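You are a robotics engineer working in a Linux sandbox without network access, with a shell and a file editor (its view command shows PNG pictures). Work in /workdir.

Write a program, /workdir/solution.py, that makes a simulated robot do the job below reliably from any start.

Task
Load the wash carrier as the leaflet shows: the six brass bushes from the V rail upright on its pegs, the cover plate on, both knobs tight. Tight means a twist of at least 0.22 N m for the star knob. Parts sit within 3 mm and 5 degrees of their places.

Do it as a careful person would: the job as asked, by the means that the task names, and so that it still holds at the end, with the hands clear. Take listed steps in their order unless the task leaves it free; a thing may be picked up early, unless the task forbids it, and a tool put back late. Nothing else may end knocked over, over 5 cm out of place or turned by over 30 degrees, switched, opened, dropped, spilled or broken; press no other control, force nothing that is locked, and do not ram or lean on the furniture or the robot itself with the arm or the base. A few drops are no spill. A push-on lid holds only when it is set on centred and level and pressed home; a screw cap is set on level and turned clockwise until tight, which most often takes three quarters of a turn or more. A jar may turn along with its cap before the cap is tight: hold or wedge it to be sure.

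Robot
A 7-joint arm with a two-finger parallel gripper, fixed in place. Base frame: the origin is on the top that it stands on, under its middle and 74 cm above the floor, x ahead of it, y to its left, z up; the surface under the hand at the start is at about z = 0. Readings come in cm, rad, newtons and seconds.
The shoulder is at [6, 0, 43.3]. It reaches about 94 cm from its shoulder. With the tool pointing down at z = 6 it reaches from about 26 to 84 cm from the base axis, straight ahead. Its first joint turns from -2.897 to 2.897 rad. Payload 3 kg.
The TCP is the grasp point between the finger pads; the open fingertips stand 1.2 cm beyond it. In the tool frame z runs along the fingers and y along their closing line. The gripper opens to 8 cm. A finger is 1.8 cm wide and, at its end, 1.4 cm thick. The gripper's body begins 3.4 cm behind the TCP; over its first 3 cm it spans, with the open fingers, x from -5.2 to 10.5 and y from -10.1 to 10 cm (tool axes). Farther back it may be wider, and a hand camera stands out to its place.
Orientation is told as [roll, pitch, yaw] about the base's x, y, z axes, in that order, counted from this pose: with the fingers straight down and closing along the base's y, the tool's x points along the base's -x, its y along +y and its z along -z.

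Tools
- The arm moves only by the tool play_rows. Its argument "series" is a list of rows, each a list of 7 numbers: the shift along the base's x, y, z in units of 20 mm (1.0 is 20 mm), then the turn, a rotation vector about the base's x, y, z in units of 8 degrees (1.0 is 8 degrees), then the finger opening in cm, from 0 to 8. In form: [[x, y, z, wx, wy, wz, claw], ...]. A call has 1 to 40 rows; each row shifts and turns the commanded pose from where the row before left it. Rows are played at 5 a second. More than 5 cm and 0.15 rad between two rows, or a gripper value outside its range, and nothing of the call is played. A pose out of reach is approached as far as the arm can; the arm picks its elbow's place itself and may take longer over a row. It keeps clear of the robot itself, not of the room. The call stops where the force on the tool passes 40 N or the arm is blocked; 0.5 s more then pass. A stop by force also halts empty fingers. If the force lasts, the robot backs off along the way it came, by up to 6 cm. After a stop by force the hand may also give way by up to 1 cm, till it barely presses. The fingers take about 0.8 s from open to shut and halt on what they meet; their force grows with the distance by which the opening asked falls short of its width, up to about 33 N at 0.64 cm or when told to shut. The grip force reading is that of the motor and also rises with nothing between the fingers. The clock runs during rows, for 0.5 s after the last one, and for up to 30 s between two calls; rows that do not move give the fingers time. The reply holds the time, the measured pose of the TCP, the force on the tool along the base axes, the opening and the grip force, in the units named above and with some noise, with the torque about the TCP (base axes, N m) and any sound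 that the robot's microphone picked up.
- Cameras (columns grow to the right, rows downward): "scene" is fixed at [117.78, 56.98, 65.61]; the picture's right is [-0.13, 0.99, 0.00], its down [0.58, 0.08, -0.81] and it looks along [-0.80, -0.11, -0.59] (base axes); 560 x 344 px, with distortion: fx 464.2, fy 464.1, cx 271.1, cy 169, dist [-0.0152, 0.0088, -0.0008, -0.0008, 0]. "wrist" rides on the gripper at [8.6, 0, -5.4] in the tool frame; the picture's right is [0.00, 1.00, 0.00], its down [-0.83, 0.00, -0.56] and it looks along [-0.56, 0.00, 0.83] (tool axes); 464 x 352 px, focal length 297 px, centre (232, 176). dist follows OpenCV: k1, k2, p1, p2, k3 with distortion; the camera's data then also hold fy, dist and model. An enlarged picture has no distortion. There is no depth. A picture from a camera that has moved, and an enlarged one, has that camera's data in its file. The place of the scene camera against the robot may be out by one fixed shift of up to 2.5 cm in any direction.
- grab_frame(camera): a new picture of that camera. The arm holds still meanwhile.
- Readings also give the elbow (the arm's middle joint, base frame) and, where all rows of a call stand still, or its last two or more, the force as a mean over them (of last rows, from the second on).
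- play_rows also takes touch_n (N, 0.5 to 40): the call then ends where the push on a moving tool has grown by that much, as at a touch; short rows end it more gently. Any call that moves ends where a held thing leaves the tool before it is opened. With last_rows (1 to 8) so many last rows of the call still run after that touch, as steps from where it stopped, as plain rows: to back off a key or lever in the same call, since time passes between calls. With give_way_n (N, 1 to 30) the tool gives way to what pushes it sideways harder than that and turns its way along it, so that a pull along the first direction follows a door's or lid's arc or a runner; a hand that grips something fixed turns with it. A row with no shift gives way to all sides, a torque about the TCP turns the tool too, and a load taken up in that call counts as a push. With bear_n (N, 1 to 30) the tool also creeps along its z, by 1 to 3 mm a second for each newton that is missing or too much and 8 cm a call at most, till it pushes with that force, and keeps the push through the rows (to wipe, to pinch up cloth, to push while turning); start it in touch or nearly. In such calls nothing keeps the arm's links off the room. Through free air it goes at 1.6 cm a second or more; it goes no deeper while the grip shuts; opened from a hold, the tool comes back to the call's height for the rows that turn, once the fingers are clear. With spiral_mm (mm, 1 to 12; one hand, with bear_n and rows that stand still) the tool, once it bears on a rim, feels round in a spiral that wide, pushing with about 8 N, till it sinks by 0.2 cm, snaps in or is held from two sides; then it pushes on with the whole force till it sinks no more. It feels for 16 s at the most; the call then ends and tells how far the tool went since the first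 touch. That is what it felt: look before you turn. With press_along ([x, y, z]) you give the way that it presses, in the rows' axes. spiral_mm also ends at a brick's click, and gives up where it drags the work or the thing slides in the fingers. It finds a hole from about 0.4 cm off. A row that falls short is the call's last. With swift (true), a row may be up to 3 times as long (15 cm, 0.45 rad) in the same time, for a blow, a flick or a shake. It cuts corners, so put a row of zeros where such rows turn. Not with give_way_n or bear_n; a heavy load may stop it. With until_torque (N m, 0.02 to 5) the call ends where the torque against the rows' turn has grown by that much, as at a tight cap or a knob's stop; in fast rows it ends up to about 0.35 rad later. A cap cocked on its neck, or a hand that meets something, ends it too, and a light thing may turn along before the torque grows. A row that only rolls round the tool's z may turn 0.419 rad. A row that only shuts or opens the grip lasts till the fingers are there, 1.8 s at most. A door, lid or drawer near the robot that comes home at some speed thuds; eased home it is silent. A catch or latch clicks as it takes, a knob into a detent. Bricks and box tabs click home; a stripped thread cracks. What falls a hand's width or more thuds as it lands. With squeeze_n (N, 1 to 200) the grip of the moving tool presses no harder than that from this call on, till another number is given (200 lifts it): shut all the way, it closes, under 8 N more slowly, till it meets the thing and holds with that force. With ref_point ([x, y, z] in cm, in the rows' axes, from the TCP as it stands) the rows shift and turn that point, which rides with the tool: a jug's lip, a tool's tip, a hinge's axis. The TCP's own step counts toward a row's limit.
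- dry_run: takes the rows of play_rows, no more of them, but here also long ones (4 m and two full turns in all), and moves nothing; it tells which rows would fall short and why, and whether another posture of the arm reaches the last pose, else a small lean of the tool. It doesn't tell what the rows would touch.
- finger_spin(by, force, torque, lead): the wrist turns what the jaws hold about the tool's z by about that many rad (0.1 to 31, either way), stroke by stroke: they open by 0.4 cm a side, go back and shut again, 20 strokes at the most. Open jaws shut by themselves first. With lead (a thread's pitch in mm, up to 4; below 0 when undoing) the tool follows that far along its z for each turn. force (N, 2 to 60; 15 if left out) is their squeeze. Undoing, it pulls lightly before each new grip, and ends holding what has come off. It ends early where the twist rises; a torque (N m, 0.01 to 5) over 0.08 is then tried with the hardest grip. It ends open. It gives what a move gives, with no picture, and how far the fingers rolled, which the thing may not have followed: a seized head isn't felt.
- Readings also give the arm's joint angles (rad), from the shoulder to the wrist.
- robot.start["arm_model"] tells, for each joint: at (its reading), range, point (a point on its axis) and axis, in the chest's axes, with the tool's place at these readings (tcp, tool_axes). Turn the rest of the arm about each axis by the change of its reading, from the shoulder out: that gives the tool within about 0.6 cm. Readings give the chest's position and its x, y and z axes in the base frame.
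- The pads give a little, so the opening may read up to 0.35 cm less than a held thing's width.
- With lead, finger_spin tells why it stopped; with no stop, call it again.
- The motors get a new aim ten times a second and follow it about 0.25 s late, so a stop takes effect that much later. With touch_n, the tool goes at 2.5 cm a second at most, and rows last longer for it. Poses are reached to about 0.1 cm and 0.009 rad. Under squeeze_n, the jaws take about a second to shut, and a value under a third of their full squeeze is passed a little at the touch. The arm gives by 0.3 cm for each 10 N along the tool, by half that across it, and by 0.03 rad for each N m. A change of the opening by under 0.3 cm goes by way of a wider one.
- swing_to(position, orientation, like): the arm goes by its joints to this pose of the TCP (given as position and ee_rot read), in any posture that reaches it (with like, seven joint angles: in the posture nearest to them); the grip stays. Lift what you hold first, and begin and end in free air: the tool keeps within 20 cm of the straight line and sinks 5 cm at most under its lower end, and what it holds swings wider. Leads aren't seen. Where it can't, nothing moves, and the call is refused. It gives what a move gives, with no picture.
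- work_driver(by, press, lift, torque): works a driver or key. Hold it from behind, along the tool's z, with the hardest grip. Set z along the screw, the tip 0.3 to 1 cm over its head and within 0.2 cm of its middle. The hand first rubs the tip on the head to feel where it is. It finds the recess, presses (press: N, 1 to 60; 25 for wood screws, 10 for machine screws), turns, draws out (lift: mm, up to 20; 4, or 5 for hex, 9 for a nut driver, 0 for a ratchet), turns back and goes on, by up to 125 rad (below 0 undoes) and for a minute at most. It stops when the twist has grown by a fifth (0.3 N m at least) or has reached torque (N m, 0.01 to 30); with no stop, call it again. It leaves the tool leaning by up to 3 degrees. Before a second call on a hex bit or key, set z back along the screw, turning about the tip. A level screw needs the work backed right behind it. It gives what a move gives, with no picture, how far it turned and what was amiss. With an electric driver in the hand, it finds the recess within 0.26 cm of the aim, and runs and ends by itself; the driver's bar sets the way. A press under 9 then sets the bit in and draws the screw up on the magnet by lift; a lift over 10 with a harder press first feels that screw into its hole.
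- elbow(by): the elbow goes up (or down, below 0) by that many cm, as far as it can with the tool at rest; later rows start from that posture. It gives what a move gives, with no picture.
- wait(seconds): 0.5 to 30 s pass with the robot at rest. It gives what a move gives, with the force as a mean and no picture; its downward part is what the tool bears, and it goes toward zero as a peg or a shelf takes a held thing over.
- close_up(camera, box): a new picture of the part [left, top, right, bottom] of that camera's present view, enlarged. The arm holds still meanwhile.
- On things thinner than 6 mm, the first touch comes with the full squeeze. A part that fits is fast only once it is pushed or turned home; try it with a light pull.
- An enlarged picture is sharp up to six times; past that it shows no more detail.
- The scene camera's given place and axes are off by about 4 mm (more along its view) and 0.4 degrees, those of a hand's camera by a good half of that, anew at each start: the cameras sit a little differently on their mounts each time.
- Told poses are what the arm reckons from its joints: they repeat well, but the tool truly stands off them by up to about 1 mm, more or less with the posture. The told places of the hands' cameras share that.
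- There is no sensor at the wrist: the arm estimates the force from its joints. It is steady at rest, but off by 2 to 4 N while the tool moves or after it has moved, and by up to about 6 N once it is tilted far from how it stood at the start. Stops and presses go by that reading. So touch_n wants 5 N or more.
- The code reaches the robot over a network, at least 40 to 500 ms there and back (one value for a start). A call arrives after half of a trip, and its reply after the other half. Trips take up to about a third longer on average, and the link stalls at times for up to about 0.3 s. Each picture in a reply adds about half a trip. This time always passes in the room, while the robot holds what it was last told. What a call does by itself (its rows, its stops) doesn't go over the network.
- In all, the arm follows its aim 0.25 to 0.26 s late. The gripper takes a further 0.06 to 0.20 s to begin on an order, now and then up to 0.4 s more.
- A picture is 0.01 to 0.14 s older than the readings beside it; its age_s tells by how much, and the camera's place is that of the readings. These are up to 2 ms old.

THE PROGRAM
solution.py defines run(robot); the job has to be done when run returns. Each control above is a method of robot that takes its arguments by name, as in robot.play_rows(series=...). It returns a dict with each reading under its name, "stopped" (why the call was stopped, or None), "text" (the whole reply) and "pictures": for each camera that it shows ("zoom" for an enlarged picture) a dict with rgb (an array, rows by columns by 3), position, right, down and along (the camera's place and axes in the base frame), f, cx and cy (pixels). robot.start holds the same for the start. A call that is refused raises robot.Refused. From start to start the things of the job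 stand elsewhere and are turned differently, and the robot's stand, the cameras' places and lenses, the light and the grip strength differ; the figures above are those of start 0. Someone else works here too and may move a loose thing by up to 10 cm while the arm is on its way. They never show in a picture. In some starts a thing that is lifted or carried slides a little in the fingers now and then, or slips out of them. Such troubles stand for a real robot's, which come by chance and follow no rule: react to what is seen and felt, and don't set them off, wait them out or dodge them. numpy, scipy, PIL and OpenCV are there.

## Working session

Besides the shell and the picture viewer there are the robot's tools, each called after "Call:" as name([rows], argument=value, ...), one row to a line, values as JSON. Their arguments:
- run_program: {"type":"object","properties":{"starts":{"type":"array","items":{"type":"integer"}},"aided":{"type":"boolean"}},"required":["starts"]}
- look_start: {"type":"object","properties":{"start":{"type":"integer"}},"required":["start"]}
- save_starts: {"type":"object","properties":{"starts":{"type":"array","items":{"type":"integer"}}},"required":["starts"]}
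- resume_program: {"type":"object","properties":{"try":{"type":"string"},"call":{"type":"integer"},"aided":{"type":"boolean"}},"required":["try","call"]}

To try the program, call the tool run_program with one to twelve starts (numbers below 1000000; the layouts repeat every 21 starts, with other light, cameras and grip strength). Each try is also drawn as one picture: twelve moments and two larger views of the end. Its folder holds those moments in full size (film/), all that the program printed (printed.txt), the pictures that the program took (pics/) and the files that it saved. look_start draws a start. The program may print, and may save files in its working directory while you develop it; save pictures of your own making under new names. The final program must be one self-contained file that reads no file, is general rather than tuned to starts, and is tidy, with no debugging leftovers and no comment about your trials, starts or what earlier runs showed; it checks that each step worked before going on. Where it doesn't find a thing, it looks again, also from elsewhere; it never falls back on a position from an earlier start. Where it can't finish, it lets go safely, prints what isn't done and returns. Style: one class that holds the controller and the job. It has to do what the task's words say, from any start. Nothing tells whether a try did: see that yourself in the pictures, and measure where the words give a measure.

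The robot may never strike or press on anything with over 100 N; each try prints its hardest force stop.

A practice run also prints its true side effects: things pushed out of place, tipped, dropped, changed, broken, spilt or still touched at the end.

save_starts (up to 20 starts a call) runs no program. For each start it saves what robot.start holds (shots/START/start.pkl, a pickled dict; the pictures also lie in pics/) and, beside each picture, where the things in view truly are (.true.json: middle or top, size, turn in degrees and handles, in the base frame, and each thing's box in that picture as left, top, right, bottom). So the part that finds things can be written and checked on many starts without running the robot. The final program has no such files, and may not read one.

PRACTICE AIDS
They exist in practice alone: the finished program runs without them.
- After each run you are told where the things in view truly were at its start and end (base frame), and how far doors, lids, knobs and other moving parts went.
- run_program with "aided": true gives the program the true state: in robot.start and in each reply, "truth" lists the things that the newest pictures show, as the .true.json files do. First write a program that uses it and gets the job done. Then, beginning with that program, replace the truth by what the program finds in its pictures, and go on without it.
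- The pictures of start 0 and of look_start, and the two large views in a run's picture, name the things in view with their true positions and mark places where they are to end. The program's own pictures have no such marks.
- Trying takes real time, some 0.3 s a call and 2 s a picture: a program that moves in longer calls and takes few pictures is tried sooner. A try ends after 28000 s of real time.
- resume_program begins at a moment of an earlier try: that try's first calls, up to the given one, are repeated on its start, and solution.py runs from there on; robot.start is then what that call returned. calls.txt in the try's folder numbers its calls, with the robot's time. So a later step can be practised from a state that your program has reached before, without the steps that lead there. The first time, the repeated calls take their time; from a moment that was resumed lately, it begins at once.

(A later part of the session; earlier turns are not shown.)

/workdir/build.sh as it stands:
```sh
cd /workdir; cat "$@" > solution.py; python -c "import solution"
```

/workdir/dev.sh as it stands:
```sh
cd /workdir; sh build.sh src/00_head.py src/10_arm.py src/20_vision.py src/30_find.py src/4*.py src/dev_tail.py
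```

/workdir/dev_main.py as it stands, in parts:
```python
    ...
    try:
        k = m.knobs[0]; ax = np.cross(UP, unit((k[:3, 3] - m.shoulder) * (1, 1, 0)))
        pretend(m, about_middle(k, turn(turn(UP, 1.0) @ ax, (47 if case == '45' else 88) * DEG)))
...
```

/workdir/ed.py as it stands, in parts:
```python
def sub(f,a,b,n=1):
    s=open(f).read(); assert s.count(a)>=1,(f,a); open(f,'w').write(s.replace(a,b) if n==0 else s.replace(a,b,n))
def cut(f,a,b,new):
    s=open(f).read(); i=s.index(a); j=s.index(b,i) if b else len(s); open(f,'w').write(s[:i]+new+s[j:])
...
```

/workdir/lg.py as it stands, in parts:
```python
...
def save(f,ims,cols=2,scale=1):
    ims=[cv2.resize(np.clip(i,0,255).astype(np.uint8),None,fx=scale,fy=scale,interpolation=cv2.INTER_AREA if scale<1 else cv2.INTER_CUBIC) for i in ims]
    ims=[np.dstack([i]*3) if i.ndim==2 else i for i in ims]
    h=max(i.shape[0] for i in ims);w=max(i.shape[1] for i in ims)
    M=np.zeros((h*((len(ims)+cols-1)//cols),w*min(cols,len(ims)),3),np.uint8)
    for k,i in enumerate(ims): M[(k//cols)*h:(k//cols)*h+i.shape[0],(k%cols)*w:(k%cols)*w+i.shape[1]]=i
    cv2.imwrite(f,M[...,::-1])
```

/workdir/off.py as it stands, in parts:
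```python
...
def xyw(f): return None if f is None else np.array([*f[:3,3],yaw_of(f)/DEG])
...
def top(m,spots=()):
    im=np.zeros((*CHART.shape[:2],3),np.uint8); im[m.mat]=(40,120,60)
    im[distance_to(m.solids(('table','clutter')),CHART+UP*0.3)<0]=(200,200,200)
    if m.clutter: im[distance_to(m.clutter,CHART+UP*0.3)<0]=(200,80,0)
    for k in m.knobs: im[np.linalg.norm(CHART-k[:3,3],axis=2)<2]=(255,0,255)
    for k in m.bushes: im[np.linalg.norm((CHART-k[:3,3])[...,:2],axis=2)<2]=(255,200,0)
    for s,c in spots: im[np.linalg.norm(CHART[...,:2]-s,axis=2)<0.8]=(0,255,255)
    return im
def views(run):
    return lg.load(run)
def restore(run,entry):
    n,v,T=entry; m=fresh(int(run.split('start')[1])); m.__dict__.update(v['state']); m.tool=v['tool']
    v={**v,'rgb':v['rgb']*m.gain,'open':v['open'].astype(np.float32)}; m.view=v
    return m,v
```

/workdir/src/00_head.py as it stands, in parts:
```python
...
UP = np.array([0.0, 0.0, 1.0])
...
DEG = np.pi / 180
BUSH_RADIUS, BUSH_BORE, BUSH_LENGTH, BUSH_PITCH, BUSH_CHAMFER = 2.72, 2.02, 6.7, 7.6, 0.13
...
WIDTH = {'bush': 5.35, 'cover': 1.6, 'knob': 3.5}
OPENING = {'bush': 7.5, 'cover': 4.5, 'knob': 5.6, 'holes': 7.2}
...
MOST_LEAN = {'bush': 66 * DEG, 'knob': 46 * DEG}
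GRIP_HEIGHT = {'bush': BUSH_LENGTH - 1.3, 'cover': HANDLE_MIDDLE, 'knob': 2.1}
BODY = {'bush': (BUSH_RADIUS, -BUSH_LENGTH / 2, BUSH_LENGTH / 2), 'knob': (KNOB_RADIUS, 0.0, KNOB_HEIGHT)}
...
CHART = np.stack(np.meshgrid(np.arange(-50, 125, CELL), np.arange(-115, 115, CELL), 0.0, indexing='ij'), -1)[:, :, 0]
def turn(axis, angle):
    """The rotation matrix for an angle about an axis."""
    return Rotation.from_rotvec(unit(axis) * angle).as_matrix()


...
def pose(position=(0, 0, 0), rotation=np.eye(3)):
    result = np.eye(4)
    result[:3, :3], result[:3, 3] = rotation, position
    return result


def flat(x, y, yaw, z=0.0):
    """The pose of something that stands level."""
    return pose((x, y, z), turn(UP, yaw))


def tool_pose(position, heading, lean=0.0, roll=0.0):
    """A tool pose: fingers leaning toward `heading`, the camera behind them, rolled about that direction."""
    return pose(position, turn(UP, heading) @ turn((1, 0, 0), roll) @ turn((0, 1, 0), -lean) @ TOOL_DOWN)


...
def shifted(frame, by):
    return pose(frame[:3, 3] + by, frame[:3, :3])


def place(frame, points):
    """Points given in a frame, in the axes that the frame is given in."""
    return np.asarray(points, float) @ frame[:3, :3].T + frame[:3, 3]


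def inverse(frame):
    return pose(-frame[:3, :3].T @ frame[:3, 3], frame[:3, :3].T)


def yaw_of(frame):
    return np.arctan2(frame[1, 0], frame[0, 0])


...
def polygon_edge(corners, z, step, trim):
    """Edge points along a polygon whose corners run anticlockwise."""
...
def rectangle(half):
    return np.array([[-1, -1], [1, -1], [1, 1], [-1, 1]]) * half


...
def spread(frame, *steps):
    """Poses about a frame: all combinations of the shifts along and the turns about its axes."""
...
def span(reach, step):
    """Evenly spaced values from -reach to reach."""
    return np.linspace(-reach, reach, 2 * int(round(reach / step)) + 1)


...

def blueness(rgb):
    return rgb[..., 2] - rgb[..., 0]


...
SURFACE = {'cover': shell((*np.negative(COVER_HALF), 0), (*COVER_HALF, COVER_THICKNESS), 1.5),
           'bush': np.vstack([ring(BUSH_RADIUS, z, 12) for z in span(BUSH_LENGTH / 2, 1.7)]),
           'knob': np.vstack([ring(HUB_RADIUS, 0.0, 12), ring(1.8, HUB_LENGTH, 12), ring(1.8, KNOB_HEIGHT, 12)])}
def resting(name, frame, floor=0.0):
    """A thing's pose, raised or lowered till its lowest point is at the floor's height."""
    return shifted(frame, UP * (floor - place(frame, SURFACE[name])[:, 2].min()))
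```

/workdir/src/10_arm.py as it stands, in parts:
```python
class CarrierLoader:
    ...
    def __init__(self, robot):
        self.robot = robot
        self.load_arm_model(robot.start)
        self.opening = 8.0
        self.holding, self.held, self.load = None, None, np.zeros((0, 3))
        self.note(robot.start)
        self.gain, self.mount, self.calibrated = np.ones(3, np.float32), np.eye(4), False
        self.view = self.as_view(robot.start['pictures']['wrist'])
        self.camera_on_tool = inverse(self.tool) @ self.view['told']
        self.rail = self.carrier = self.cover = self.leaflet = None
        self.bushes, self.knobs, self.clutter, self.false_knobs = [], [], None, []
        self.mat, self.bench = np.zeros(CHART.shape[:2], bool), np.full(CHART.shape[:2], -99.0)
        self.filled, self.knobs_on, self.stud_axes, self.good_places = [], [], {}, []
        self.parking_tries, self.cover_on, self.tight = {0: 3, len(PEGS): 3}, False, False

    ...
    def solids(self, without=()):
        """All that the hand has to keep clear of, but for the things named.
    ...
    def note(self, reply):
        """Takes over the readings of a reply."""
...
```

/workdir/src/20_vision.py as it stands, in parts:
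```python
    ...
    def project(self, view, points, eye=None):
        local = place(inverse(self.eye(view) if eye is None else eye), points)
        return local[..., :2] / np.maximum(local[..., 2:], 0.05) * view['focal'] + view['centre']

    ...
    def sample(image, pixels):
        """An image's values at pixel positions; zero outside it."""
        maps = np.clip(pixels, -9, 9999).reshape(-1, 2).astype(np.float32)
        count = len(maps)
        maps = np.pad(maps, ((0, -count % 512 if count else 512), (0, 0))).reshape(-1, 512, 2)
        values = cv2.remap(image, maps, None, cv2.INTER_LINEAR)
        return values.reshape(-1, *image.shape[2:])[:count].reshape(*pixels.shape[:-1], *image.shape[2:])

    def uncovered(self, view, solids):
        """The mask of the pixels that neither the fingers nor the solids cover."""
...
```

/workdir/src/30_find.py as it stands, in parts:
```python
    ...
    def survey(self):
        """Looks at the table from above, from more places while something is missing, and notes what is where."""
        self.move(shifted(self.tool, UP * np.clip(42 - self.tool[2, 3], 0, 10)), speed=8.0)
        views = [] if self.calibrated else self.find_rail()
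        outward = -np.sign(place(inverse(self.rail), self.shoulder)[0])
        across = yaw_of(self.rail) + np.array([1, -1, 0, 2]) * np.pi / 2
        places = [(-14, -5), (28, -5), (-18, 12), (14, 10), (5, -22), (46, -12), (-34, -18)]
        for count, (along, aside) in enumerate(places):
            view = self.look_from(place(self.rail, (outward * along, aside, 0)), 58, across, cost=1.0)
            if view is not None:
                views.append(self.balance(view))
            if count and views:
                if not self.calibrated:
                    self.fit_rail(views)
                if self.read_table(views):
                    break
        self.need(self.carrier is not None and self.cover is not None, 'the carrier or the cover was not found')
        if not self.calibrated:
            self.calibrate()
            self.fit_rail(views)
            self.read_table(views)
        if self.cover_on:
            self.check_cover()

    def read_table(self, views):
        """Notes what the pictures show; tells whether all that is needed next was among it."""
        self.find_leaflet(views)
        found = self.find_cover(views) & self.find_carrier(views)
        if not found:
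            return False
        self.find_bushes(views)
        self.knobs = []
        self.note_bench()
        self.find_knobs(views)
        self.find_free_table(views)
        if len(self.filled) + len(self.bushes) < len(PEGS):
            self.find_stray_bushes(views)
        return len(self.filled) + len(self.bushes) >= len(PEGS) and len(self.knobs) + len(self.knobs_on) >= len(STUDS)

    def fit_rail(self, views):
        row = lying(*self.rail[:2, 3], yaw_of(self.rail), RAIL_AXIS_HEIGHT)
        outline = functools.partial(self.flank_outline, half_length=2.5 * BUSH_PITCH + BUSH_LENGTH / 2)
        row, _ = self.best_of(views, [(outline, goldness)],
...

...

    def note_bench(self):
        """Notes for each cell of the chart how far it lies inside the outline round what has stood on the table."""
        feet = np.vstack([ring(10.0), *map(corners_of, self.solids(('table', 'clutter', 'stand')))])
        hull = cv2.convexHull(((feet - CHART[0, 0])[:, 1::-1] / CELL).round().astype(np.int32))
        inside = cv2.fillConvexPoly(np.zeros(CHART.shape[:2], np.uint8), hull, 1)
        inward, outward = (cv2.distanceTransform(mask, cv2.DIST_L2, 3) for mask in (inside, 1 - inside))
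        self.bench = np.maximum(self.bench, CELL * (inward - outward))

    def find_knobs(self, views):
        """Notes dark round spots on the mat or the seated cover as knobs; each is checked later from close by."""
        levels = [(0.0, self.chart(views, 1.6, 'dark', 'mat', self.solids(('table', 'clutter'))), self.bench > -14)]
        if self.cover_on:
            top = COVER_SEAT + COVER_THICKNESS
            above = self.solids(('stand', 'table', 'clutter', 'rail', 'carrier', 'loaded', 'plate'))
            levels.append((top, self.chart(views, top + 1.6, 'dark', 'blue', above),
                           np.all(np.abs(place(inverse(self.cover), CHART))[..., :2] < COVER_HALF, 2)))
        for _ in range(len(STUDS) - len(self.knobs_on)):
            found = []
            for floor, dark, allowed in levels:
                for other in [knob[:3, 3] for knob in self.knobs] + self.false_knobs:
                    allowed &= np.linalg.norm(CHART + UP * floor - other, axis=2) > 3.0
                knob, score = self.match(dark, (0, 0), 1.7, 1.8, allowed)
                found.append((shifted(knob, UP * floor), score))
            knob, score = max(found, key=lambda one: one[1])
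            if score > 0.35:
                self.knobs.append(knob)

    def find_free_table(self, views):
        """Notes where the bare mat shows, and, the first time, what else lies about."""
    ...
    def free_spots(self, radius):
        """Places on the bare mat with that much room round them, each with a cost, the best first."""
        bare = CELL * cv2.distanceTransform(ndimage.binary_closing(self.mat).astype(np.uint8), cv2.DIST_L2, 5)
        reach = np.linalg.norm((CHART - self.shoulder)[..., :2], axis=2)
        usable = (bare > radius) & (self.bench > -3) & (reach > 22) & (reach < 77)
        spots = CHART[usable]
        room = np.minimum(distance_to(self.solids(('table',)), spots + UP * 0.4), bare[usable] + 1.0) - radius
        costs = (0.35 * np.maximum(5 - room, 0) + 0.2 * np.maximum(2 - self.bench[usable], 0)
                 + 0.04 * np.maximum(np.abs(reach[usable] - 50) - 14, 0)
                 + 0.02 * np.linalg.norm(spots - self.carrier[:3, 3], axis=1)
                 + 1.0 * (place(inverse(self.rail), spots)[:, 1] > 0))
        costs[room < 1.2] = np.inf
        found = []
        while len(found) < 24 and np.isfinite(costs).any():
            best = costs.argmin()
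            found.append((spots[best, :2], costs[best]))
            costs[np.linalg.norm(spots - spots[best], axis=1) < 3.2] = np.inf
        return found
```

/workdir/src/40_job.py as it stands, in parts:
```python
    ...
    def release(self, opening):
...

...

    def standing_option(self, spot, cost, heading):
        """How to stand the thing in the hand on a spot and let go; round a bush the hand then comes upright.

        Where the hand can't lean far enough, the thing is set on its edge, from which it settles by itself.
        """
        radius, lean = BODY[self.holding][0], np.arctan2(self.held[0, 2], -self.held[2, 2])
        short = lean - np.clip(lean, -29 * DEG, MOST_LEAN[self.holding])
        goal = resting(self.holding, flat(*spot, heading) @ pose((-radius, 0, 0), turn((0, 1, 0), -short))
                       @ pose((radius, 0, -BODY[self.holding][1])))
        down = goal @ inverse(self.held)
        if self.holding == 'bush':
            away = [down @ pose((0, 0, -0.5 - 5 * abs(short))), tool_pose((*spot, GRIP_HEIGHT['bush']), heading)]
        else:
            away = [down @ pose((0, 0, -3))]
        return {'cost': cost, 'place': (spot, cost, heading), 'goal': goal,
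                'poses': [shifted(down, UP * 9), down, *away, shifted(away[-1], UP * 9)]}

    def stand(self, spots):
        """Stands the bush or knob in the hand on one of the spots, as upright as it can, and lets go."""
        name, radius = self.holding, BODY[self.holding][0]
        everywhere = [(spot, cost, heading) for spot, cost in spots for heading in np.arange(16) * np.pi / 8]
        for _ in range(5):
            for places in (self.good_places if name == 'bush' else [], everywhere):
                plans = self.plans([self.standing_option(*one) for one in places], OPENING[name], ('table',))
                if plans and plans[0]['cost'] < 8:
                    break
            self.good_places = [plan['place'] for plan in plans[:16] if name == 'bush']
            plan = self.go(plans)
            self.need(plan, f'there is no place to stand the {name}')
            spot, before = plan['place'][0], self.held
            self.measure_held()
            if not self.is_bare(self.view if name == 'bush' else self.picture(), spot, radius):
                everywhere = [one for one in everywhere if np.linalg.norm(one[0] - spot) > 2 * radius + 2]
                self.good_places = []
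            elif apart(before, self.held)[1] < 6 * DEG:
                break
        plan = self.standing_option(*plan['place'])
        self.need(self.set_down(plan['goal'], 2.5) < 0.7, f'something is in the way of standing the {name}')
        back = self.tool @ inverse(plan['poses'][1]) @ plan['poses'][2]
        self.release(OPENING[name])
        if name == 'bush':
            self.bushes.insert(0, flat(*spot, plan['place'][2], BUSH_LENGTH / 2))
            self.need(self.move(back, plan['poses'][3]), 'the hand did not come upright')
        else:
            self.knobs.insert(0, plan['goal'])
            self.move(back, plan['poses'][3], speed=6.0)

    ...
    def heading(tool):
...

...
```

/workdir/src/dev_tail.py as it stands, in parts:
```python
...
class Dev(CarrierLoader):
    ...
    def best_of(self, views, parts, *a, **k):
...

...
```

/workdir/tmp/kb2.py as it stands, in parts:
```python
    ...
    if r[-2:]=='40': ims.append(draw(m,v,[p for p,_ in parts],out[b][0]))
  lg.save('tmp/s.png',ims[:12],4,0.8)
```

```bash
cd /workdir && cat src/20_vision.py
```

```text
    # ------------------------------------------------------------------ pictures

    def as_view(self, picture):
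        axes = Rotation.from_matrix(np.c_[picture['right'], picture['down'], picture['along']]).as_matrix()
        view = {'rgb': picture['rgb'].astype(np.float32) * self.gain, 'told': pose(picture['position'], axes),
                'focal': picture['f'], 'centre': np.array([picture['cx'], picture['cy']]) - 0.5,
                'open': np.ones(picture['rgb'].shape[:2], np.float32)}
        half = self.gap / 2
        parts = [((-1.3, half - 0.2, -0.9), (1.3, half + 1.8, 1.5)), ((-1.4, half + 0.5, -1.6), (1.4, half + 2.3, -0.4)),
                 ((-1.4, half + 0.7, -3.6), (1.4, half + 3.0, -1.6))]
        view['open'] = self.uncovered(view, [block(self.tool @ pose(rotation=turn(UP, side)), *part)
                                             for part in parts for side in (0, np.pi)])
        return view

    def picture(self):
        self.view = self.as_view(self.robot.grab_frame(camera='wrist')['pictures']['wrist'])
        return self.view

    def close_up(self, target, radius):
        """An enlarged picture of what lies within a radius of a point."""
        plain = {**self.view, 'told': self.tool @ self.camera_on_tool}
        size = np.array(plain['rgb'].shape[1::-1])
        depth = place(inverse(self.eye(plain)), target)[2]
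        half = np.clip(plain['focal'] * radius / depth * size / size[1], size / 12, size / 2)
        middle = np.clip(self.project(plain, target), half, size - half)
        box = np.r_[middle - half, middle + half].round().astype(int).tolist()
        return self.as_view(self.robot.close_up(camera='wrist', box=box)['pictures']['zoom'])

    def balance(self, view):
        """Sets the colour gains by the table's green mat, for this picture and those to come."""
        red, green, blue = np.moveaxis(view['rgb'], 2, 0)
        mat = (greenness(view['rgb']) > 0.13) & (green > 1.07 * np.maximum(red, blue)) & (view['open'] > 0)
        if mat.mean() > 0.1:
            mat &= green > 0.85 * np.percentile(green[mat], 70)
            gain = MAT_COLOUR / np.median(view['rgb'][mat], 0)
            view['rgb'], self.gain = view['rgb'] * gain, self.gain * gain
        return view

    def eye(self, view):
        """Where the camera truly was, as far as its mount has been calibrated."""
        return view['told'] @ self.mount

    def project(self, view, points, eye=None):
        local = place(inverse(self.eye(view) if eye is None else eye), points)
        return local[..., :2] / np.maximum(local[..., 2:], 0.05) * view['focal'] + view['centre']

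    @staticmethod
    def sample(image, pixels):
        """An image's values at pixel positions; zero outside it."""
        maps = np.clip(pixels, -9, 9999).reshape(-1, 2).astype(np.float32)
        count = len(maps)
        maps = np.pad(maps, ((0, -count % 512 if count else 512), (0, 0))).reshape(-1, 512, 2)
        values = cv2.remap(image, maps, None, cv2.INTER_LINEAR)
        return values.reshape(-1, *image.shape[2:])[:count].reshape(*pixels.shape[:-1], *image.shape[2:])

    def uncovered(self, view, solids):
        """The mask of the pixels that neither the fingers nor the solids cover."""
        mask = view['open'].copy()
        for solid in solids:
            corners = corners_of(solid)
            ahead = place(inverse(self.eye(view)), corners)[:, 2] > 1.0
            if ahead.sum() > 2:
                outline = cv2.convexHull(np.clip(self.project(view, corners[ahead]), -3e4, 3e4).round().astype(np.int32))
                cv2.fillConvexPoly(mask, outline, 0)
        return mask

    def in_sight(self, view, points, solids=()):
        """Which points the picture shows, with neither the fingers nor one of the solids in front of them."""
        seen = self.sample(view['open'], self.project(view, points)) > 0.99
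        if len(solids) and seen.any():
            way = self.eye(view)[:3, 3] - points[seen]
            steps = np.minimum(np.r_[np.arange(0.7, 12, 0.7), np.arange(12, 40, 2.0)],
                               np.linalg.norm(way, axis=1)[:, None])
            seen[seen] = distance_to(solids, points[seen][:, None] + steps[..., None] * unit(way)[:, None]).min(1) > 0.25
        return seen

    def look_options(self, target, distance, headings, slants, cost):
        """Poses from which the wrist camera sees a point a little above its picture's middle.

        A slant is the angle between the line of sight and the vertical; each heading costs that much more than the
        one before it.
        """
        sight = self.camera_on_tool[:3, :3] @ unit((0, -0.12, 1))
        own_slant = np.arctan2(-sight[0], sight[2])
        options = []
        for order, heading in enumerate(headings):
            for rank, slant in enumerate(slants):
                rotation = tool_pose((0, 0, 0), heading, slant - own_slant)[:3, :3]
                position = target - rotation @ (sight * distance + self.camera_on_tool[:3, 3])
                options.append({'cost': cost * order + 0.7 * rank, 'poses': [pose(position, rotation)]})
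        return options

    def look_from(self, target, distance, headings=None, slants=(0.0, 15 * DEG, 30 * DEG), cost=0.0):
        """Takes the wrist camera to where it sees a point; gives the picture, or None if there is no such place."""
        headings = np.arange(8) * np.pi / 4 if headings is None else headings
        options = self.look_options(np.asarray(target, float), distance, headings, slants, cost)
        return self.picture() if self.go(self.plans(options, self.opening, load=self.load, least=2.0)) else None

    # ------------------------------------------------------------------ matching shapes

    def chart(self, views, height, wanted, unwanted=None, solids=()):
        """A map of the table at a height: 1 for one kind of surface, -1 for another (or any other), else 0."""
        total = weight = 0
        for view in views:
            classes, seen = colour_classes(view['rgb']), self.uncovered(view, solids)
            against = 1 - classes[wanted] if unwanted is None else classes[unwanted]
            pixels = self.project(view, CHART + UP * height)
            total = total + self.sample((classes[wanted] - against) * seen, pixels)
            weight = weight + self.sample(seen, pixels)
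        return total / np.maximum(weight, 1)

    @staticmethod
    def match(chart, half, radius, rim, allowed=True):
        """The pose at which a rounded rectangle stands out best from a rim around it, and how well, up to 1."""
        steps = span(np.ceil(np.hypot(*half) + radius + rim), CELL)
        cells = np.stack(np.meshgrid(steps, steps, 0.0, indexing='ij'), -1)[:, :, 0]
        best = None, -1.0
        for yaw in np.linspace(0, np.pi, int(3 * max(half)) + 1, endpoint=False):
            distance = distance_to([(flat(0, 0, yaw), np.array([*half, 9.0]), radius)], cells)
            inside, outside = distance < 0, (distance > CELL) & (distance < rim)
            scores = cv2.filter2D(chart, -1, (inside / inside.sum() - outside / outside.sum()) / 2) * allowed
            cell = np.unravel_index(scores.argmax(), scores.shape)
            if scores[cell] > best[1]:
                best = flat(*CHART[cell][:2], yaw), scores[cell]
        return best

    def best_of(self, views, parts, frames, depth, cap=50.0):
        """Of several poses, the one with the greatest step in shade across a thing's outline, and that step, up to 1.

        `parts` pairs outlines with the shades that fall across them; an outline gives the edge points, in the thing's
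        axes, that a camera at some point sees. With no shade, any step in colour counts. The step is taken a depth
        inside and outside the outline.
        """
        scores = 0.0
        for outline, shade in parts:
            total = count = sought = 0
            for view in views:
                edge = outline(place(inverse(frames[len(frames) // 2]), self.eye(view)[:3, 3]))
                sides = (edge[:, None, :3] + depth * np.array([[-1], [1]]) * edge[:, None, 6:]).reshape(-1, 3)
                pixels = self.project(view, sides @ frames[:, :3, :3].transpose(0, 2, 1) + frames[:, None, :3, 3])
                image = cv2.GaussianBlur(view['rgb'], (0, 0), 1.0)
                values = self.sample(image if shade is None else shade(image), pixels)
                steps = values[:, 0::2] - values[:, 1::2]
                seen = self.sample(view['open'], pixels) > 0.99
                seen = seen[:, 0::2] & seen[:, 1::2]
                steps = np.linalg.norm(steps, axis=2) if shade is None else steps
                total, count = total + (np.clip(steps / cap, -1, 1) * seen).sum(1), count + seen.sum(1)
                sought = max(sought, len(edge))
            scores = scores + total / np.maximum(count, max(0.25 * sought, 0.8 * count.max(), 8)) / len(parts)
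        return frames[scores.argmax()], scores.max()

    def find_edges(self, view, edge, shade, reach):
        """Looks across an edge, given in the base frame, for where the shade falls most steeply.

        With no shade, any step in colour counts. Gives the pixels, the directions across, and the steps' heights.
        """
        pixels = self.project(view, edge[:, :3])
        along = unit(self.project(view, edge[:, :3] + 0.01 * edge[:, 3:6]) - pixels + 1e-12)
        across = along[:, ::-1] * (1, -1)
        across *= np.where((across * (self.project(view, edge[:, :3] + 0.01 * edge[:, 6:]) - pixels)).sum(1) < 0,
                           -1, 1)[:, None]
        offsets = np.arange(-reach - 2, reach + 2.1, 0.5)
        spots = (pixels[:, None, None] + offsets[None, :, None, None] * across[:, None, None]
                 + np.array([-1.0, 0, 1])[None, None, :, None] * along[:, None, None])
        colours = self.sample(view['rgb'], spots).mean(2)
        if shade is None:
            fall = np.linalg.norm(ndimage.gaussian_filter1d(colours, 1.5, 1, 1), axis=2)
        else:
            fall = -ndimage.gaussian_filter1d(shade(colours), 1.5, 1, 1)
        rows = np.arange(len(fall))
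        peak = (fall * np.exp(-0.35 * (offsets / reach) ** 2))[:, 3:-3].argmax(1) + 3
        for _ in range(2):
            peak = np.clip(peak + np.sign(fall[rows, peak + 1] - fall[rows, peak - 1]).astype(int)
                           * (np.maximum(fall[rows, peak + 1], fall[rows, peak - 1]) > fall[rows, peak]),
                           2, len(offsets) - 3)
        before, top, after = (fall[rows, peak + step] for step in (-1, 0, 1))
        fine = np.clip((after - before) / np.maximum(4 * top - 2 * before - 2 * after, 1e-6), -0.5, 0.5)
        usable = self.sample(view['open'], spots[:, [0, -1], 1]).min(1) > 0.99
        return (pixels + (offsets[peak] + 0.5 * fine)[:, None] * across, across,
                np.where(usable & (top >= np.maximum(before, after)), 6 * top, 0.0))

    def fit(self, views, parts, frame, doubt, reaches, solids=(), mount_doubt=(0,) * 6):
        """Moves a thing's outline onto the edges in the pictures.

        `doubt` tells by how much the thing may be off along and about its axes; `reaches` are the search widths in cm,
        round by round. With a `mount_doubt` the camera's mount is fitted too. Gives the pose and the share of the
        outline that lies on edges.
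        """
        doubt = np.r_[doubt, mount_doubt].astype(float)
        free, values = doubt > 0, np.zeros(12)
        share = 0.0
        for reach in reaches:
            found, sought = [], 0
            for view, (outline, shade) in itertools.product(views, parts):
                now, seen = frame @ nudge(values), {**view, 'told': view['told'] @ nudge(values[6:])}
                local = outline(place(inverse(now), self.eye(seen)[:3, 3]))
                local = local[self.in_sight(seen, place(now, local[:, :3]), solids)]
                if len(local) < 3:
                    continue
                edge = np.c_[place(now, local[:, :3]), local[:, 3:6] @ now[:3, :3].T, local[:, 6:] @ now[:3, :3].T]
                scale = view['focal'] / np.median(place(inverse(self.eye(seen)), edge[:, :3])[:, 2])
                pixels, across, height = self.find_edges(seen, edge, shade, max(2.0, round(reach * scale)))
                good = height > 10
                sought += len(local)
                found.append((view, local[good, :3], pixels[good], across[good], max(0.5, 0.025 * scale)))
            if sum(len(item[1]) for item in found) < 10:
                return frame, 0.0

            def misses(guess):
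                values[free] = guess * doubt[free]
                now, mount = frame @ nudge(values), nudge(values[6:]) @ self.mount
                return np.concatenate([
                    ((self.project(view, place(now, points), view['told'] @ mount) - pixels) * across).sum(1) / slack
                    for view, points, pixels, across, slack in found] + [guess])

            result = least_squares(misses, values[free] / doubt[free], loss='cauchy', f_scale=max(1.0, 4 * reach),
                                   max_nfev=12)
            share = (np.abs(misses(result.x)[:-free.sum()]) < 2).sum() / sought
        if share > 0.7:
            self.mount = nudge(values[6:]) @ self.mount
        return frame @ nudge(values), share

    # ------------------------------------------------------------------ outlines, as seen from a point

    @staticmethod
    def turned_away(edge, eye):
        """The part of a top edge below which the wall faces away from the camera."""
        return edge[((eye - edge[:, :3]) * edge[:, 6:]).sum(1) < 0.3]

    def carrier_outline(self, eye):
        return self.turned_away(polygon_edge(rectangle(CARRIER_HALF), CARRIER_TOP, 0.5, 0.6), eye)

    def cover_outline(self, eye):
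        edges = [polygon_edge(rectangle(COVER_HALF), COVER_THICKNESS, 0.5, 0.6)]
        edges += [circle_edge(COVER_HOLE, COVER_THICKNESS, peg, 24, hole=True) for peg in PEGS]
        return self.turned_away(np.vstack(edges), eye)

    @staticmethod
    def leaflet_outline(_eye):
        edge = polygon_edge(rectangle((LEAFLET_HALF_WIDTH, LEAFLET_LENGTH / 2)) + (0, LEAFLET_LENGTH / 2), 0, 1.5, 1)
        return (edge[edge[:, 1] < 20].reshape(-1, 3) @ turn((1, 0, 0), np.pi / 2 - LEAFLET_LEAN).T).reshape(-1, 9)

    @staticmethod
    def rim_outline(eye):
        """The outer and the inner edge of a bush's end face, the one toward its z."""
        edges = []
        for radius, side in ((BUSH_RADIUS, 1), (BUSH_BORE, -1)):
            edge = circle_edge(radius, BUSH_LENGTH / 2 - BUSH_CHAMFER, count=48, hole=side < 0)
            chamfer_hidden = ((eye - edge[:, :3]) * (edge[:, 6:] + UP)).sum(1) < 0
            edge[chamfer_hidden, :3] += BUSH_CHAMFER * (UP - edge[chamfer_hidden, 6:])
            edges.append(edge)
        return np.vstack(edges)

    @staticmethod
    def bore_outline(eye):
        """The far end of a bush's bore, as far as it shows through the near end."""
        edge = circle_edge(BUSH_BORE, BUSH_CHAMFER - BUSH_LENGTH / 2, count=48)
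        way = eye - edge[:, :3]
        at_rim = edge[:, :3] + way * (BUSH_LENGTH - 2 * BUSH_CHAMFER) / way[:, 2:]
        return edge[np.hypot(*at_rim[:, :2].T) < BUSH_BORE - 0.2]

    @staticmethod
    def flank_outline(eye, half_length=BUSH_LENGTH / 2):
        """The silhouette of a bush."""
        bearing = np.arctan2(eye[1], eye[0])
        opening = np.arccos(min(BUSH_RADIUS / np.hypot(*eye[:2]), 1.0))
        edges = []
        for angle in (bearing - opening, bearing + opening):
            outward = np.array([np.cos(angle), np.sin(angle), 0])
            points = outward * BUSH_RADIUS + UP * span(half_length - 0.4, 0.35)[:, None]
            edges.append(np.c_[points, np.tile(np.r_[UP, outward], (len(points), 1))])
        for end in (-1, 1):
            edge = circle_edge(BUSH_RADIUS, end * (half_length - BUSH_CHAMFER), count=36)
            wall_shows = ((eye - edge[:, :3]) * edge[:, 6:]).sum(1) > 0
            face_shows = end * eye[2] > half_length
            if not face_shows:
                edge[:, 6:] = UP * end
            edges.append(edge[wall_shows != face_shows])
        return np.vstack(edges)

    @staticmethod
    def prism_outline(eye, corners, bottom, top):
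        """The edges that show of an upright prism: round its ends, and along its sides where it ends to the eye."""
        edges = []
        for z, face_shows in ((top, eye[2] > top), (bottom, eye[2] < bottom)):
            edge = polygon_edge(corners[:, :2], z, 9, 0.25 * np.linalg.norm(corners[1] - corners[0]))
            edges.append(edge[face_shows | ((unit(eye - edge[:, :3]) * edge[:, 6:]).sum(1) > 0.1)])
        sideways = corners @ np.cross(UP, eye)
        if abs(unit(eye)[2]) < 0.9:
            points = np.linspace(UP * bottom, UP * top, 10)[1:-1, None] + corners[[sideways.argmin(), sideways.argmax()]]
            edges.append(np.c_[points.reshape(-1, 3), np.tile(np.r_[UP, UP], (16, 1))])
        edge = np.vstack(edges)
        edge[:, 6:] = unit(np.cross(edge[:, 3:6], eye - edge[:, :3]))
        return edge

    def star_outline(self, eye):
        """A knob's star; its points lie on the knob's x."""
        return self.prism_outline(eye, STAR, HUB_LENGTH, KNOB_HEIGHT)

    def hub_outline(self, eye):
        """The mouth of a knob's hole and what the star leaves to be seen of its hub."""
        hub = self.prism_outline(eye, ring(HUB_RADIUS, count=16), 0.0, HUB_LENGTH)
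        hub = hub[hub[:, 2] < HUB_LENGTH]
        if eye[2] > HUB_LENGTH:
            way = eye - hub[:, :3]
            at_star = hub[:, :3] + way * (HUB_LENGTH - hub[:, 2:3]) / way[:, 2:]
            hub = hub[np.hypot(*at_star[:, :2].T) > KNOB_RADIUS]
        if abs(unit(eye)[2]) < 0.25:
            return hub
        return np.vstack([hub, circle_edge(KNOB_HOLE, KNOB_HEIGHT * (eye[2] > 0), count=24)])

    def knob_parts(self):
        return [(self.hub_outline, None), (self.star_outline, None)]
```

```bash
cd /workdir && ls runs | grep -E '^02[4-8]' | tr '\n' ' '; cat > tmp/edge.py <<'E'
import sys; sys.path.insert(0,'/workdir')
from off import *
import glob,os
ims=[]
seen=set()
for run in sorted(glob.glob('runs/02[5-8]_*'),reverse=True):
    run=run[5:]; s=int(run.split('start')[1])
    if s%21 in seen: continue
    try: L=views(run)
    except Exception as e: continue
    idx=[i for i,e in enumerate(L) if 'calibrate' in e[0]]
    if not idx: continue
    seen.add(s%21)
    n=idx[-1]+1
    m,_=restore(run,L[n])
    V=[{**e[1],'rgb':e[1]['rgb']*m.gain,'open':e[1]['open'].astype(np.float32)} for e in L[1:n]]
    u=np.arange(-70,70,0.5); v=np.arange(-45,20,0.25)
    P=place(m.rail,np.stack(np.meshgrid(u,v,0.0,indexing='ij'),-1)[:,:,0])
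    tot=0;w=0;G=0;W=0
    for x in V:
        px=m.project(x,P); o=m.sample(m.uncovered(x,m.solids(('table','clutter'))),px)>0.99
        c=m.sample(x['rgb'],px); tot=tot+c*o[...,None]; w=w+o
        d=np.zeros(o.shape); d[:,2:-2]=np.clip((c[:,4:,1]-c[:,:-4,1]),-15,15); oo=np.zeros(o.shape); oo[:,2:-2]=o[:,4:]&o[:,:-4]
        G=G+(d*oo).sum(0); W=W+oo.sum(0)
    prof=G/np.maximum(W,100); k=np.abs(prof*(v<-15)).argmax()
    sh=place(inverse(m.rail),m.shoulder)
    print(run,s%21,'edge v %.2f  strength %.1f'%(v[k],prof[k]),'shoulder',sh[:2],'carrier',place(inverse(m.rail),m.carrier[:3,3])[:2],'rail yaw %.1f'%(yaw_of(m.rail)/DEG),flush=True)
    im=np.clip(tot/np.maximum(w,1)[...,None]*1.4,0,255).astype(np.uint8).transpose(1,0,2)[::-1]
    im=cv2.resize(im,(400,186)); cv2.putText(im,run,(3,14),0,0.45,(255,255,0),1); ims.append(im)
lg.save('tmp/s.png',ims,3,1)
E
python3 tmp/edge.py
```

```text
024_start1 025_start21 025_start23 025_start24 025_start26 025_start28 025_start30 025_start32 025_start33 025_start37 025_start38 025_start39 025_start40 026_start21 026_start22 026_start24 026_start25 026_start26 026_start27 026_start28 026_start29 026_start30 026_start32 026_start38 026_start40 027_start21 027_start25 027_start27 027_start29 027_start32 027_start40 028_start21 028_start25 028_start27 028_start29 028_start32 028_start40 028_start40 19 edge v -31.50  strength 14.9 shoulder [-41.82 -15.42] carrier [ -2.99 -16.84] rail yaw -0.2
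028_start32 11 edge v -31.50  strength 15.0 shoulder [-43.7   -5.44] carrier [  0.93 -17.51] rail yaw -44.7
028_start29 8 edge v -31.50  strength 14.6 shoulder [-43.51   4.44] carrier [  1.78 -19.78] rail yaw -44.7
028_start27 6 edge v -31.50  strength 8.0 shoulder [-41.91  -6.39] carrier [  7.72 -17.24] rail yaw -1.8
028_start25 4 edge v -31.75  strength 14.9 shoulder [-43.72  -0.59] carrier [  0.5  -16.97] rail yaw -44.8
028_start21 0 edge v -31.75  strength 15.0 shoulder [-43.55 -19.62] carrier [  8.2  -18.71] rail yaw 44.6
026_start38 17 edge v -31.75  strength 15.0 shoulder [-43.75 -10.73] carrier [  4.27 -19.44] rail yaw -44.9
026_start30 9 edge v -31.75  strength 15.0 shoulder [-43.84  -5.87] carrier [  0.42 -20.02] rail yaw -45.2
026_start28 7 edge v -31.75  strength 14.9 shoulder [-42.12 -15.04] carrier [ -0.02 -18.61] rail yaw 0.2
026_start26 5 edge v -31.75  strength 14.9 shoulder [-43.75 -10.49] carrier [  3.87 -19.2 ] rail yaw -44.6
026_start24 3 edge v -31.50  strength 13.4 shoulder [-41.8   -5.49] carrier [ -0.73 -17.15] rail yaw -0.7
026_start22 1 edge v -32.00  strength 15.0 shoulder [-43.81  -0.94] carrier [ -0.47 -19.46] rail yaw -45.2
025_start39 18 edge v -31.50  strength 15.0 shoulder [-42.1   -6.24] carrier [ -1.18 -16.44] rail yaw -1.6
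025_start37 16 edge v -31.25  strength 14.7 shoulder [-41.91 -15.24] carrier [ -3.32 -20.57] rail yaw -0.3
025_start33 12 edge v -32.00  strength 15.0 shoulder [-42.03  -5.77] carrier [  3.14 -20.5 ] rail yaw -0.7
025_start23 2 edge v -31.75  strength 14.0 shoulder [-42.06  -4.82] carrier [ -0.72 -17.83] rail yaw 0.4
```

View /workdir/tmp/s.png

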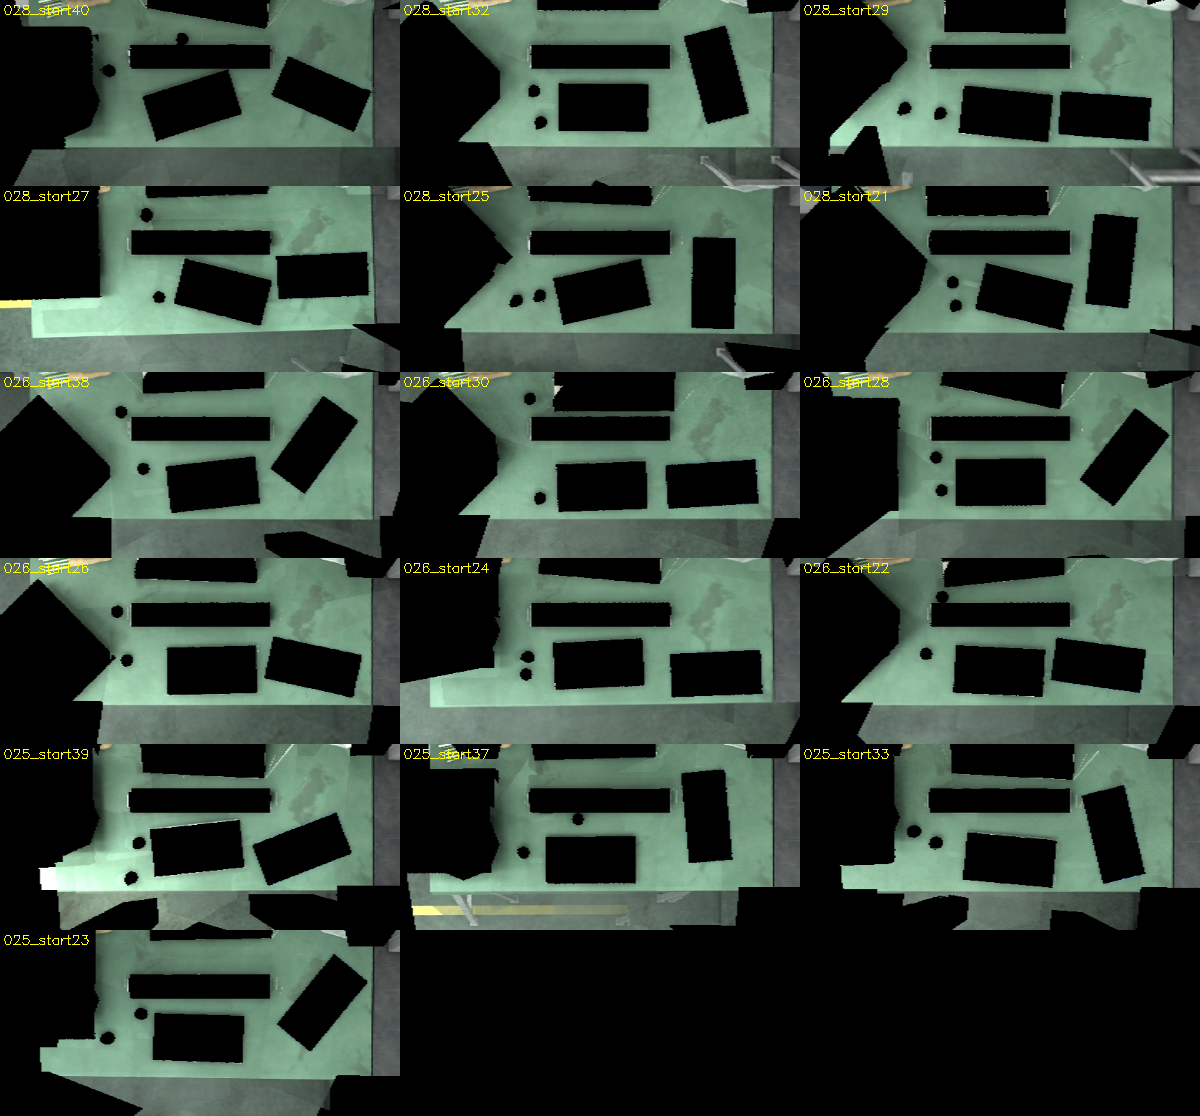

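```bash
cd /workdir && cp -r src old/src_028 && cat ed.py && python3 - <<'E'
from ed import *
cut(F, "    def note_bench(self):", "    def find_knobs(self", '''    def find_table_edge(self, views):
        """Notes for each cell of the chart how far it lies inside the table's edge, as the floor may look like the mat.

        If the front edge doesn't show, it is taken to run along the rail past the carrier's outer corner. At the
        robot's end the table reaches at least as far as the robot's foot.
        """
        close = self.rail @ pose((0, place(inverse(self.rail) @ self.carrier, SURFACE['cover'])[:, 1].min(), 0))
        frames = spread(close, [0], span(10, 0.25) - 9, [0], [0], [0], span(0.05, 0.01))
        edge, score = self.best_of(views, [(self.table_outline, brightness)], frames, 0.7, 15.0)
        cells, foot = place(inverse(edge if score > 0.5 else close), CHART), place(inverse(close), (0, 0, 0))[0]
        self.bench = np.minimum(cells[..., 1], (foot - cells[..., 0]) * np.sign(foot) + 10)

''')
sub(F, "        self.note_bench()\n", "        if self.bench is None:\n            self.find_table_edge(views)\n")
sub(F, "self.bench > -14)]", "self.bench > -4)]")
sub(F, "(self.bench > -3)", "(self.bench > radius + 1.5)")
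sub(F, "0.2 * np.maximum(2 - self.bench[usable], 0)", "0.25 * np.maximum(radius + 5 - self.bench[usable], 0)")
sub(F, """            self.fit_rail(views)
            self.read_table(views)
""", """            self.fit_rail(views)
            self.find_table_edge(views)
            self.read_table(views)
""")
sub(H, "self.mat, self.bench = np.zeros(CHART.shape[:2], bool), np.full(CHART.shape[:2], -99.0)", "self.mat = self.bench = None")
sub(H, "def blueness(rgb):", "def brightness(rgb):\n    return rgb[..., 1]\n\n\ndef blueness(rgb):")
sub(V, "    def carrier_outline(self, eye):", '''    @staticmethod
    def table_outline(_eye):
        return polygon_edge(rectangle((45, 1)) + (0, 1), 0.0, 1.5, 0.0)[:60]

    def carrier_outline(self, eye):''')
cut(J, "    def standing_option(self", "    def stand(self", '''    def standing_option(self, spot, cost, heading):
        """How to stand the thing in the hand on a spot and let go; round a bush the hand then comes upright.

        Where the hand can't lean far enough, the thing is set on its edge, from which it settles by itself. A knob that
        won't settle upright needs room for another grip from the other side.
        """
        radius, lean = BODY[self.holding][0], np.arctan2(self.held[0, 2], -self.held[2, 2])
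        short = lean - np.clip(lean, -29 * DEG, MOST_LEAN[self.holding])
        goal = resting(self.holding, flat(*spot, heading) @ pose((-radius, 0, 0), turn((0, 1, 0), -short))
                       @ pose((radius, 0, -BODY[self.holding][1])))
        down = goal @ inverse(self.held)
        if self.holding == 'bush':
            upright = tool_pose((*spot, GRIP_HEIGHT['bush']), heading)
            away = [down @ pose((0, 0, -0.5 - 5 * abs(short))), upright, shifted(upright, UP * 9)]
        else:
            away = [down @ pose((0, 0, -3)), shifted(down @ pose((0, 0, -3)), UP * 9)]
            if abs(short) > 35 * DEG:
                away.append(tool_pose((*down[:2, 3], 2.5), self.heading(down), (30 if lean > 0 else -42) * DEG))
        return {'cost': cost, 'place': (spot, cost, heading), 'goal': goal,
                'poses': [shifted(down, UP * 9), down, *away]}

''')
sub(J, """        self.release(OPENING[name])
        if name == 'bush':
""", """        if name == 'knob':
            self.release(WIDTH[name] + 0.6)
            self.note(self.robot.wait(seconds=1.0))
        self.release(OPENING[name])
        if name == 'bush':
""")
E
sh dev.sh; cat > tmp/edge2.py <<'E'
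import sys; sys.path.insert(0,'/workdir')
from off import *
import glob,os
ims=[]
seen=set()
for run in sorted(glob.glob('runs/02[5-8]_*'),reverse=True):
    run=run[5:]; s=int(run.split('start')[1])
    if s%21 in seen: continue
    L=views(run)
    idx=[i for i,e in enumerate(L) if 'calibrate' in e[0]]
    if not idx: continue
    seen.add(s%21)
    n=idx[-1]+1
    m,_=restore(run,L[n])
    V=[{**e[1],'rgb':e[1]['rgb']*m.gain,'open':e[1]['open'].astype(np.float32)} for e in L[1:idx[0]]]
    bo=m.best_of; out=[]
    def spy(*a,**k):
        r=bo(*a,**k); out.append(r); return r
    m.best_of=spy; t=time.time(); m.find_table_edge(V); t=time.time()-t
    m.find_free_table(V)
    print(run,len(V),xyw(inverse(m.rail)@out[0][0]),'%.2f %.1fs'%(out[0][1],t),flush=True)
    m.mat&=m.bench>0
    im=top(m,m.free_spots(BUSH_RADIUS))[60:300,80:380]; ims.append(im)
lg.save('tmp/s.png',ims,4,1)
E
python3 tmp/edge2.py
```

```text
def sub(f,a,b,n=1):
    s=open(f).read(); assert s.count(a)>=1,(f,a); open(f,'w').write(s.replace(a,b) if n==0 else s.replace(a,b,n))
def cut(f,a,b,new):
    s=open(f).read(); i=s.index(a); j=s.index(b,i) if b else len(s); open(f,'w').write(s[:i]+new+s[j:])
H,A,V,F,J,C,K,W=['/workdir/src/'+n+'.py' for n in '00_head 10_arm 20_vision 30_find 40_job 41_cover 42_knob 49_work'.split()]Traceback (most recent call last):
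  File "<stdin>", line 25, in <module>
  File "/workdir/ed.py", line 2, in sub
    s=open(f).read(); assert s.count(a)>=1,(f,a); open(f,'w').write(s.replace(a,b) if n==0 else s.replace(a,b,n))
                             ^^^^^^^^^^^^^
AssertionError: ('/workdir/src/00_head.py', 'self.mat, self.bench = np.zeros(CHART.shape[:2], bool), np.full(CHART.shape[:2], -99.0)')
Traceback (most recent call last):
  File "/workdir/tmp/edge2.py", line 19, in <module>
    m.best_of=spy; t=time.time(); m.find_table_edge(V); t=time.time()-t
                                  ~~~~~~~~~~~~~~~~~^^^
  File "/workdir/solution.py", line 1142, in find_table_edge
    edge, score = self.best_of(views, [(self.table_outline, brightness)], frames, 0.7, 15.0)
                                        ^^^^^^^^^^^^^^^^^^
AttributeError: 'CarrierLoader' object has no attribute 'table_outline'. Did you mean: 'bore_outline'?
```

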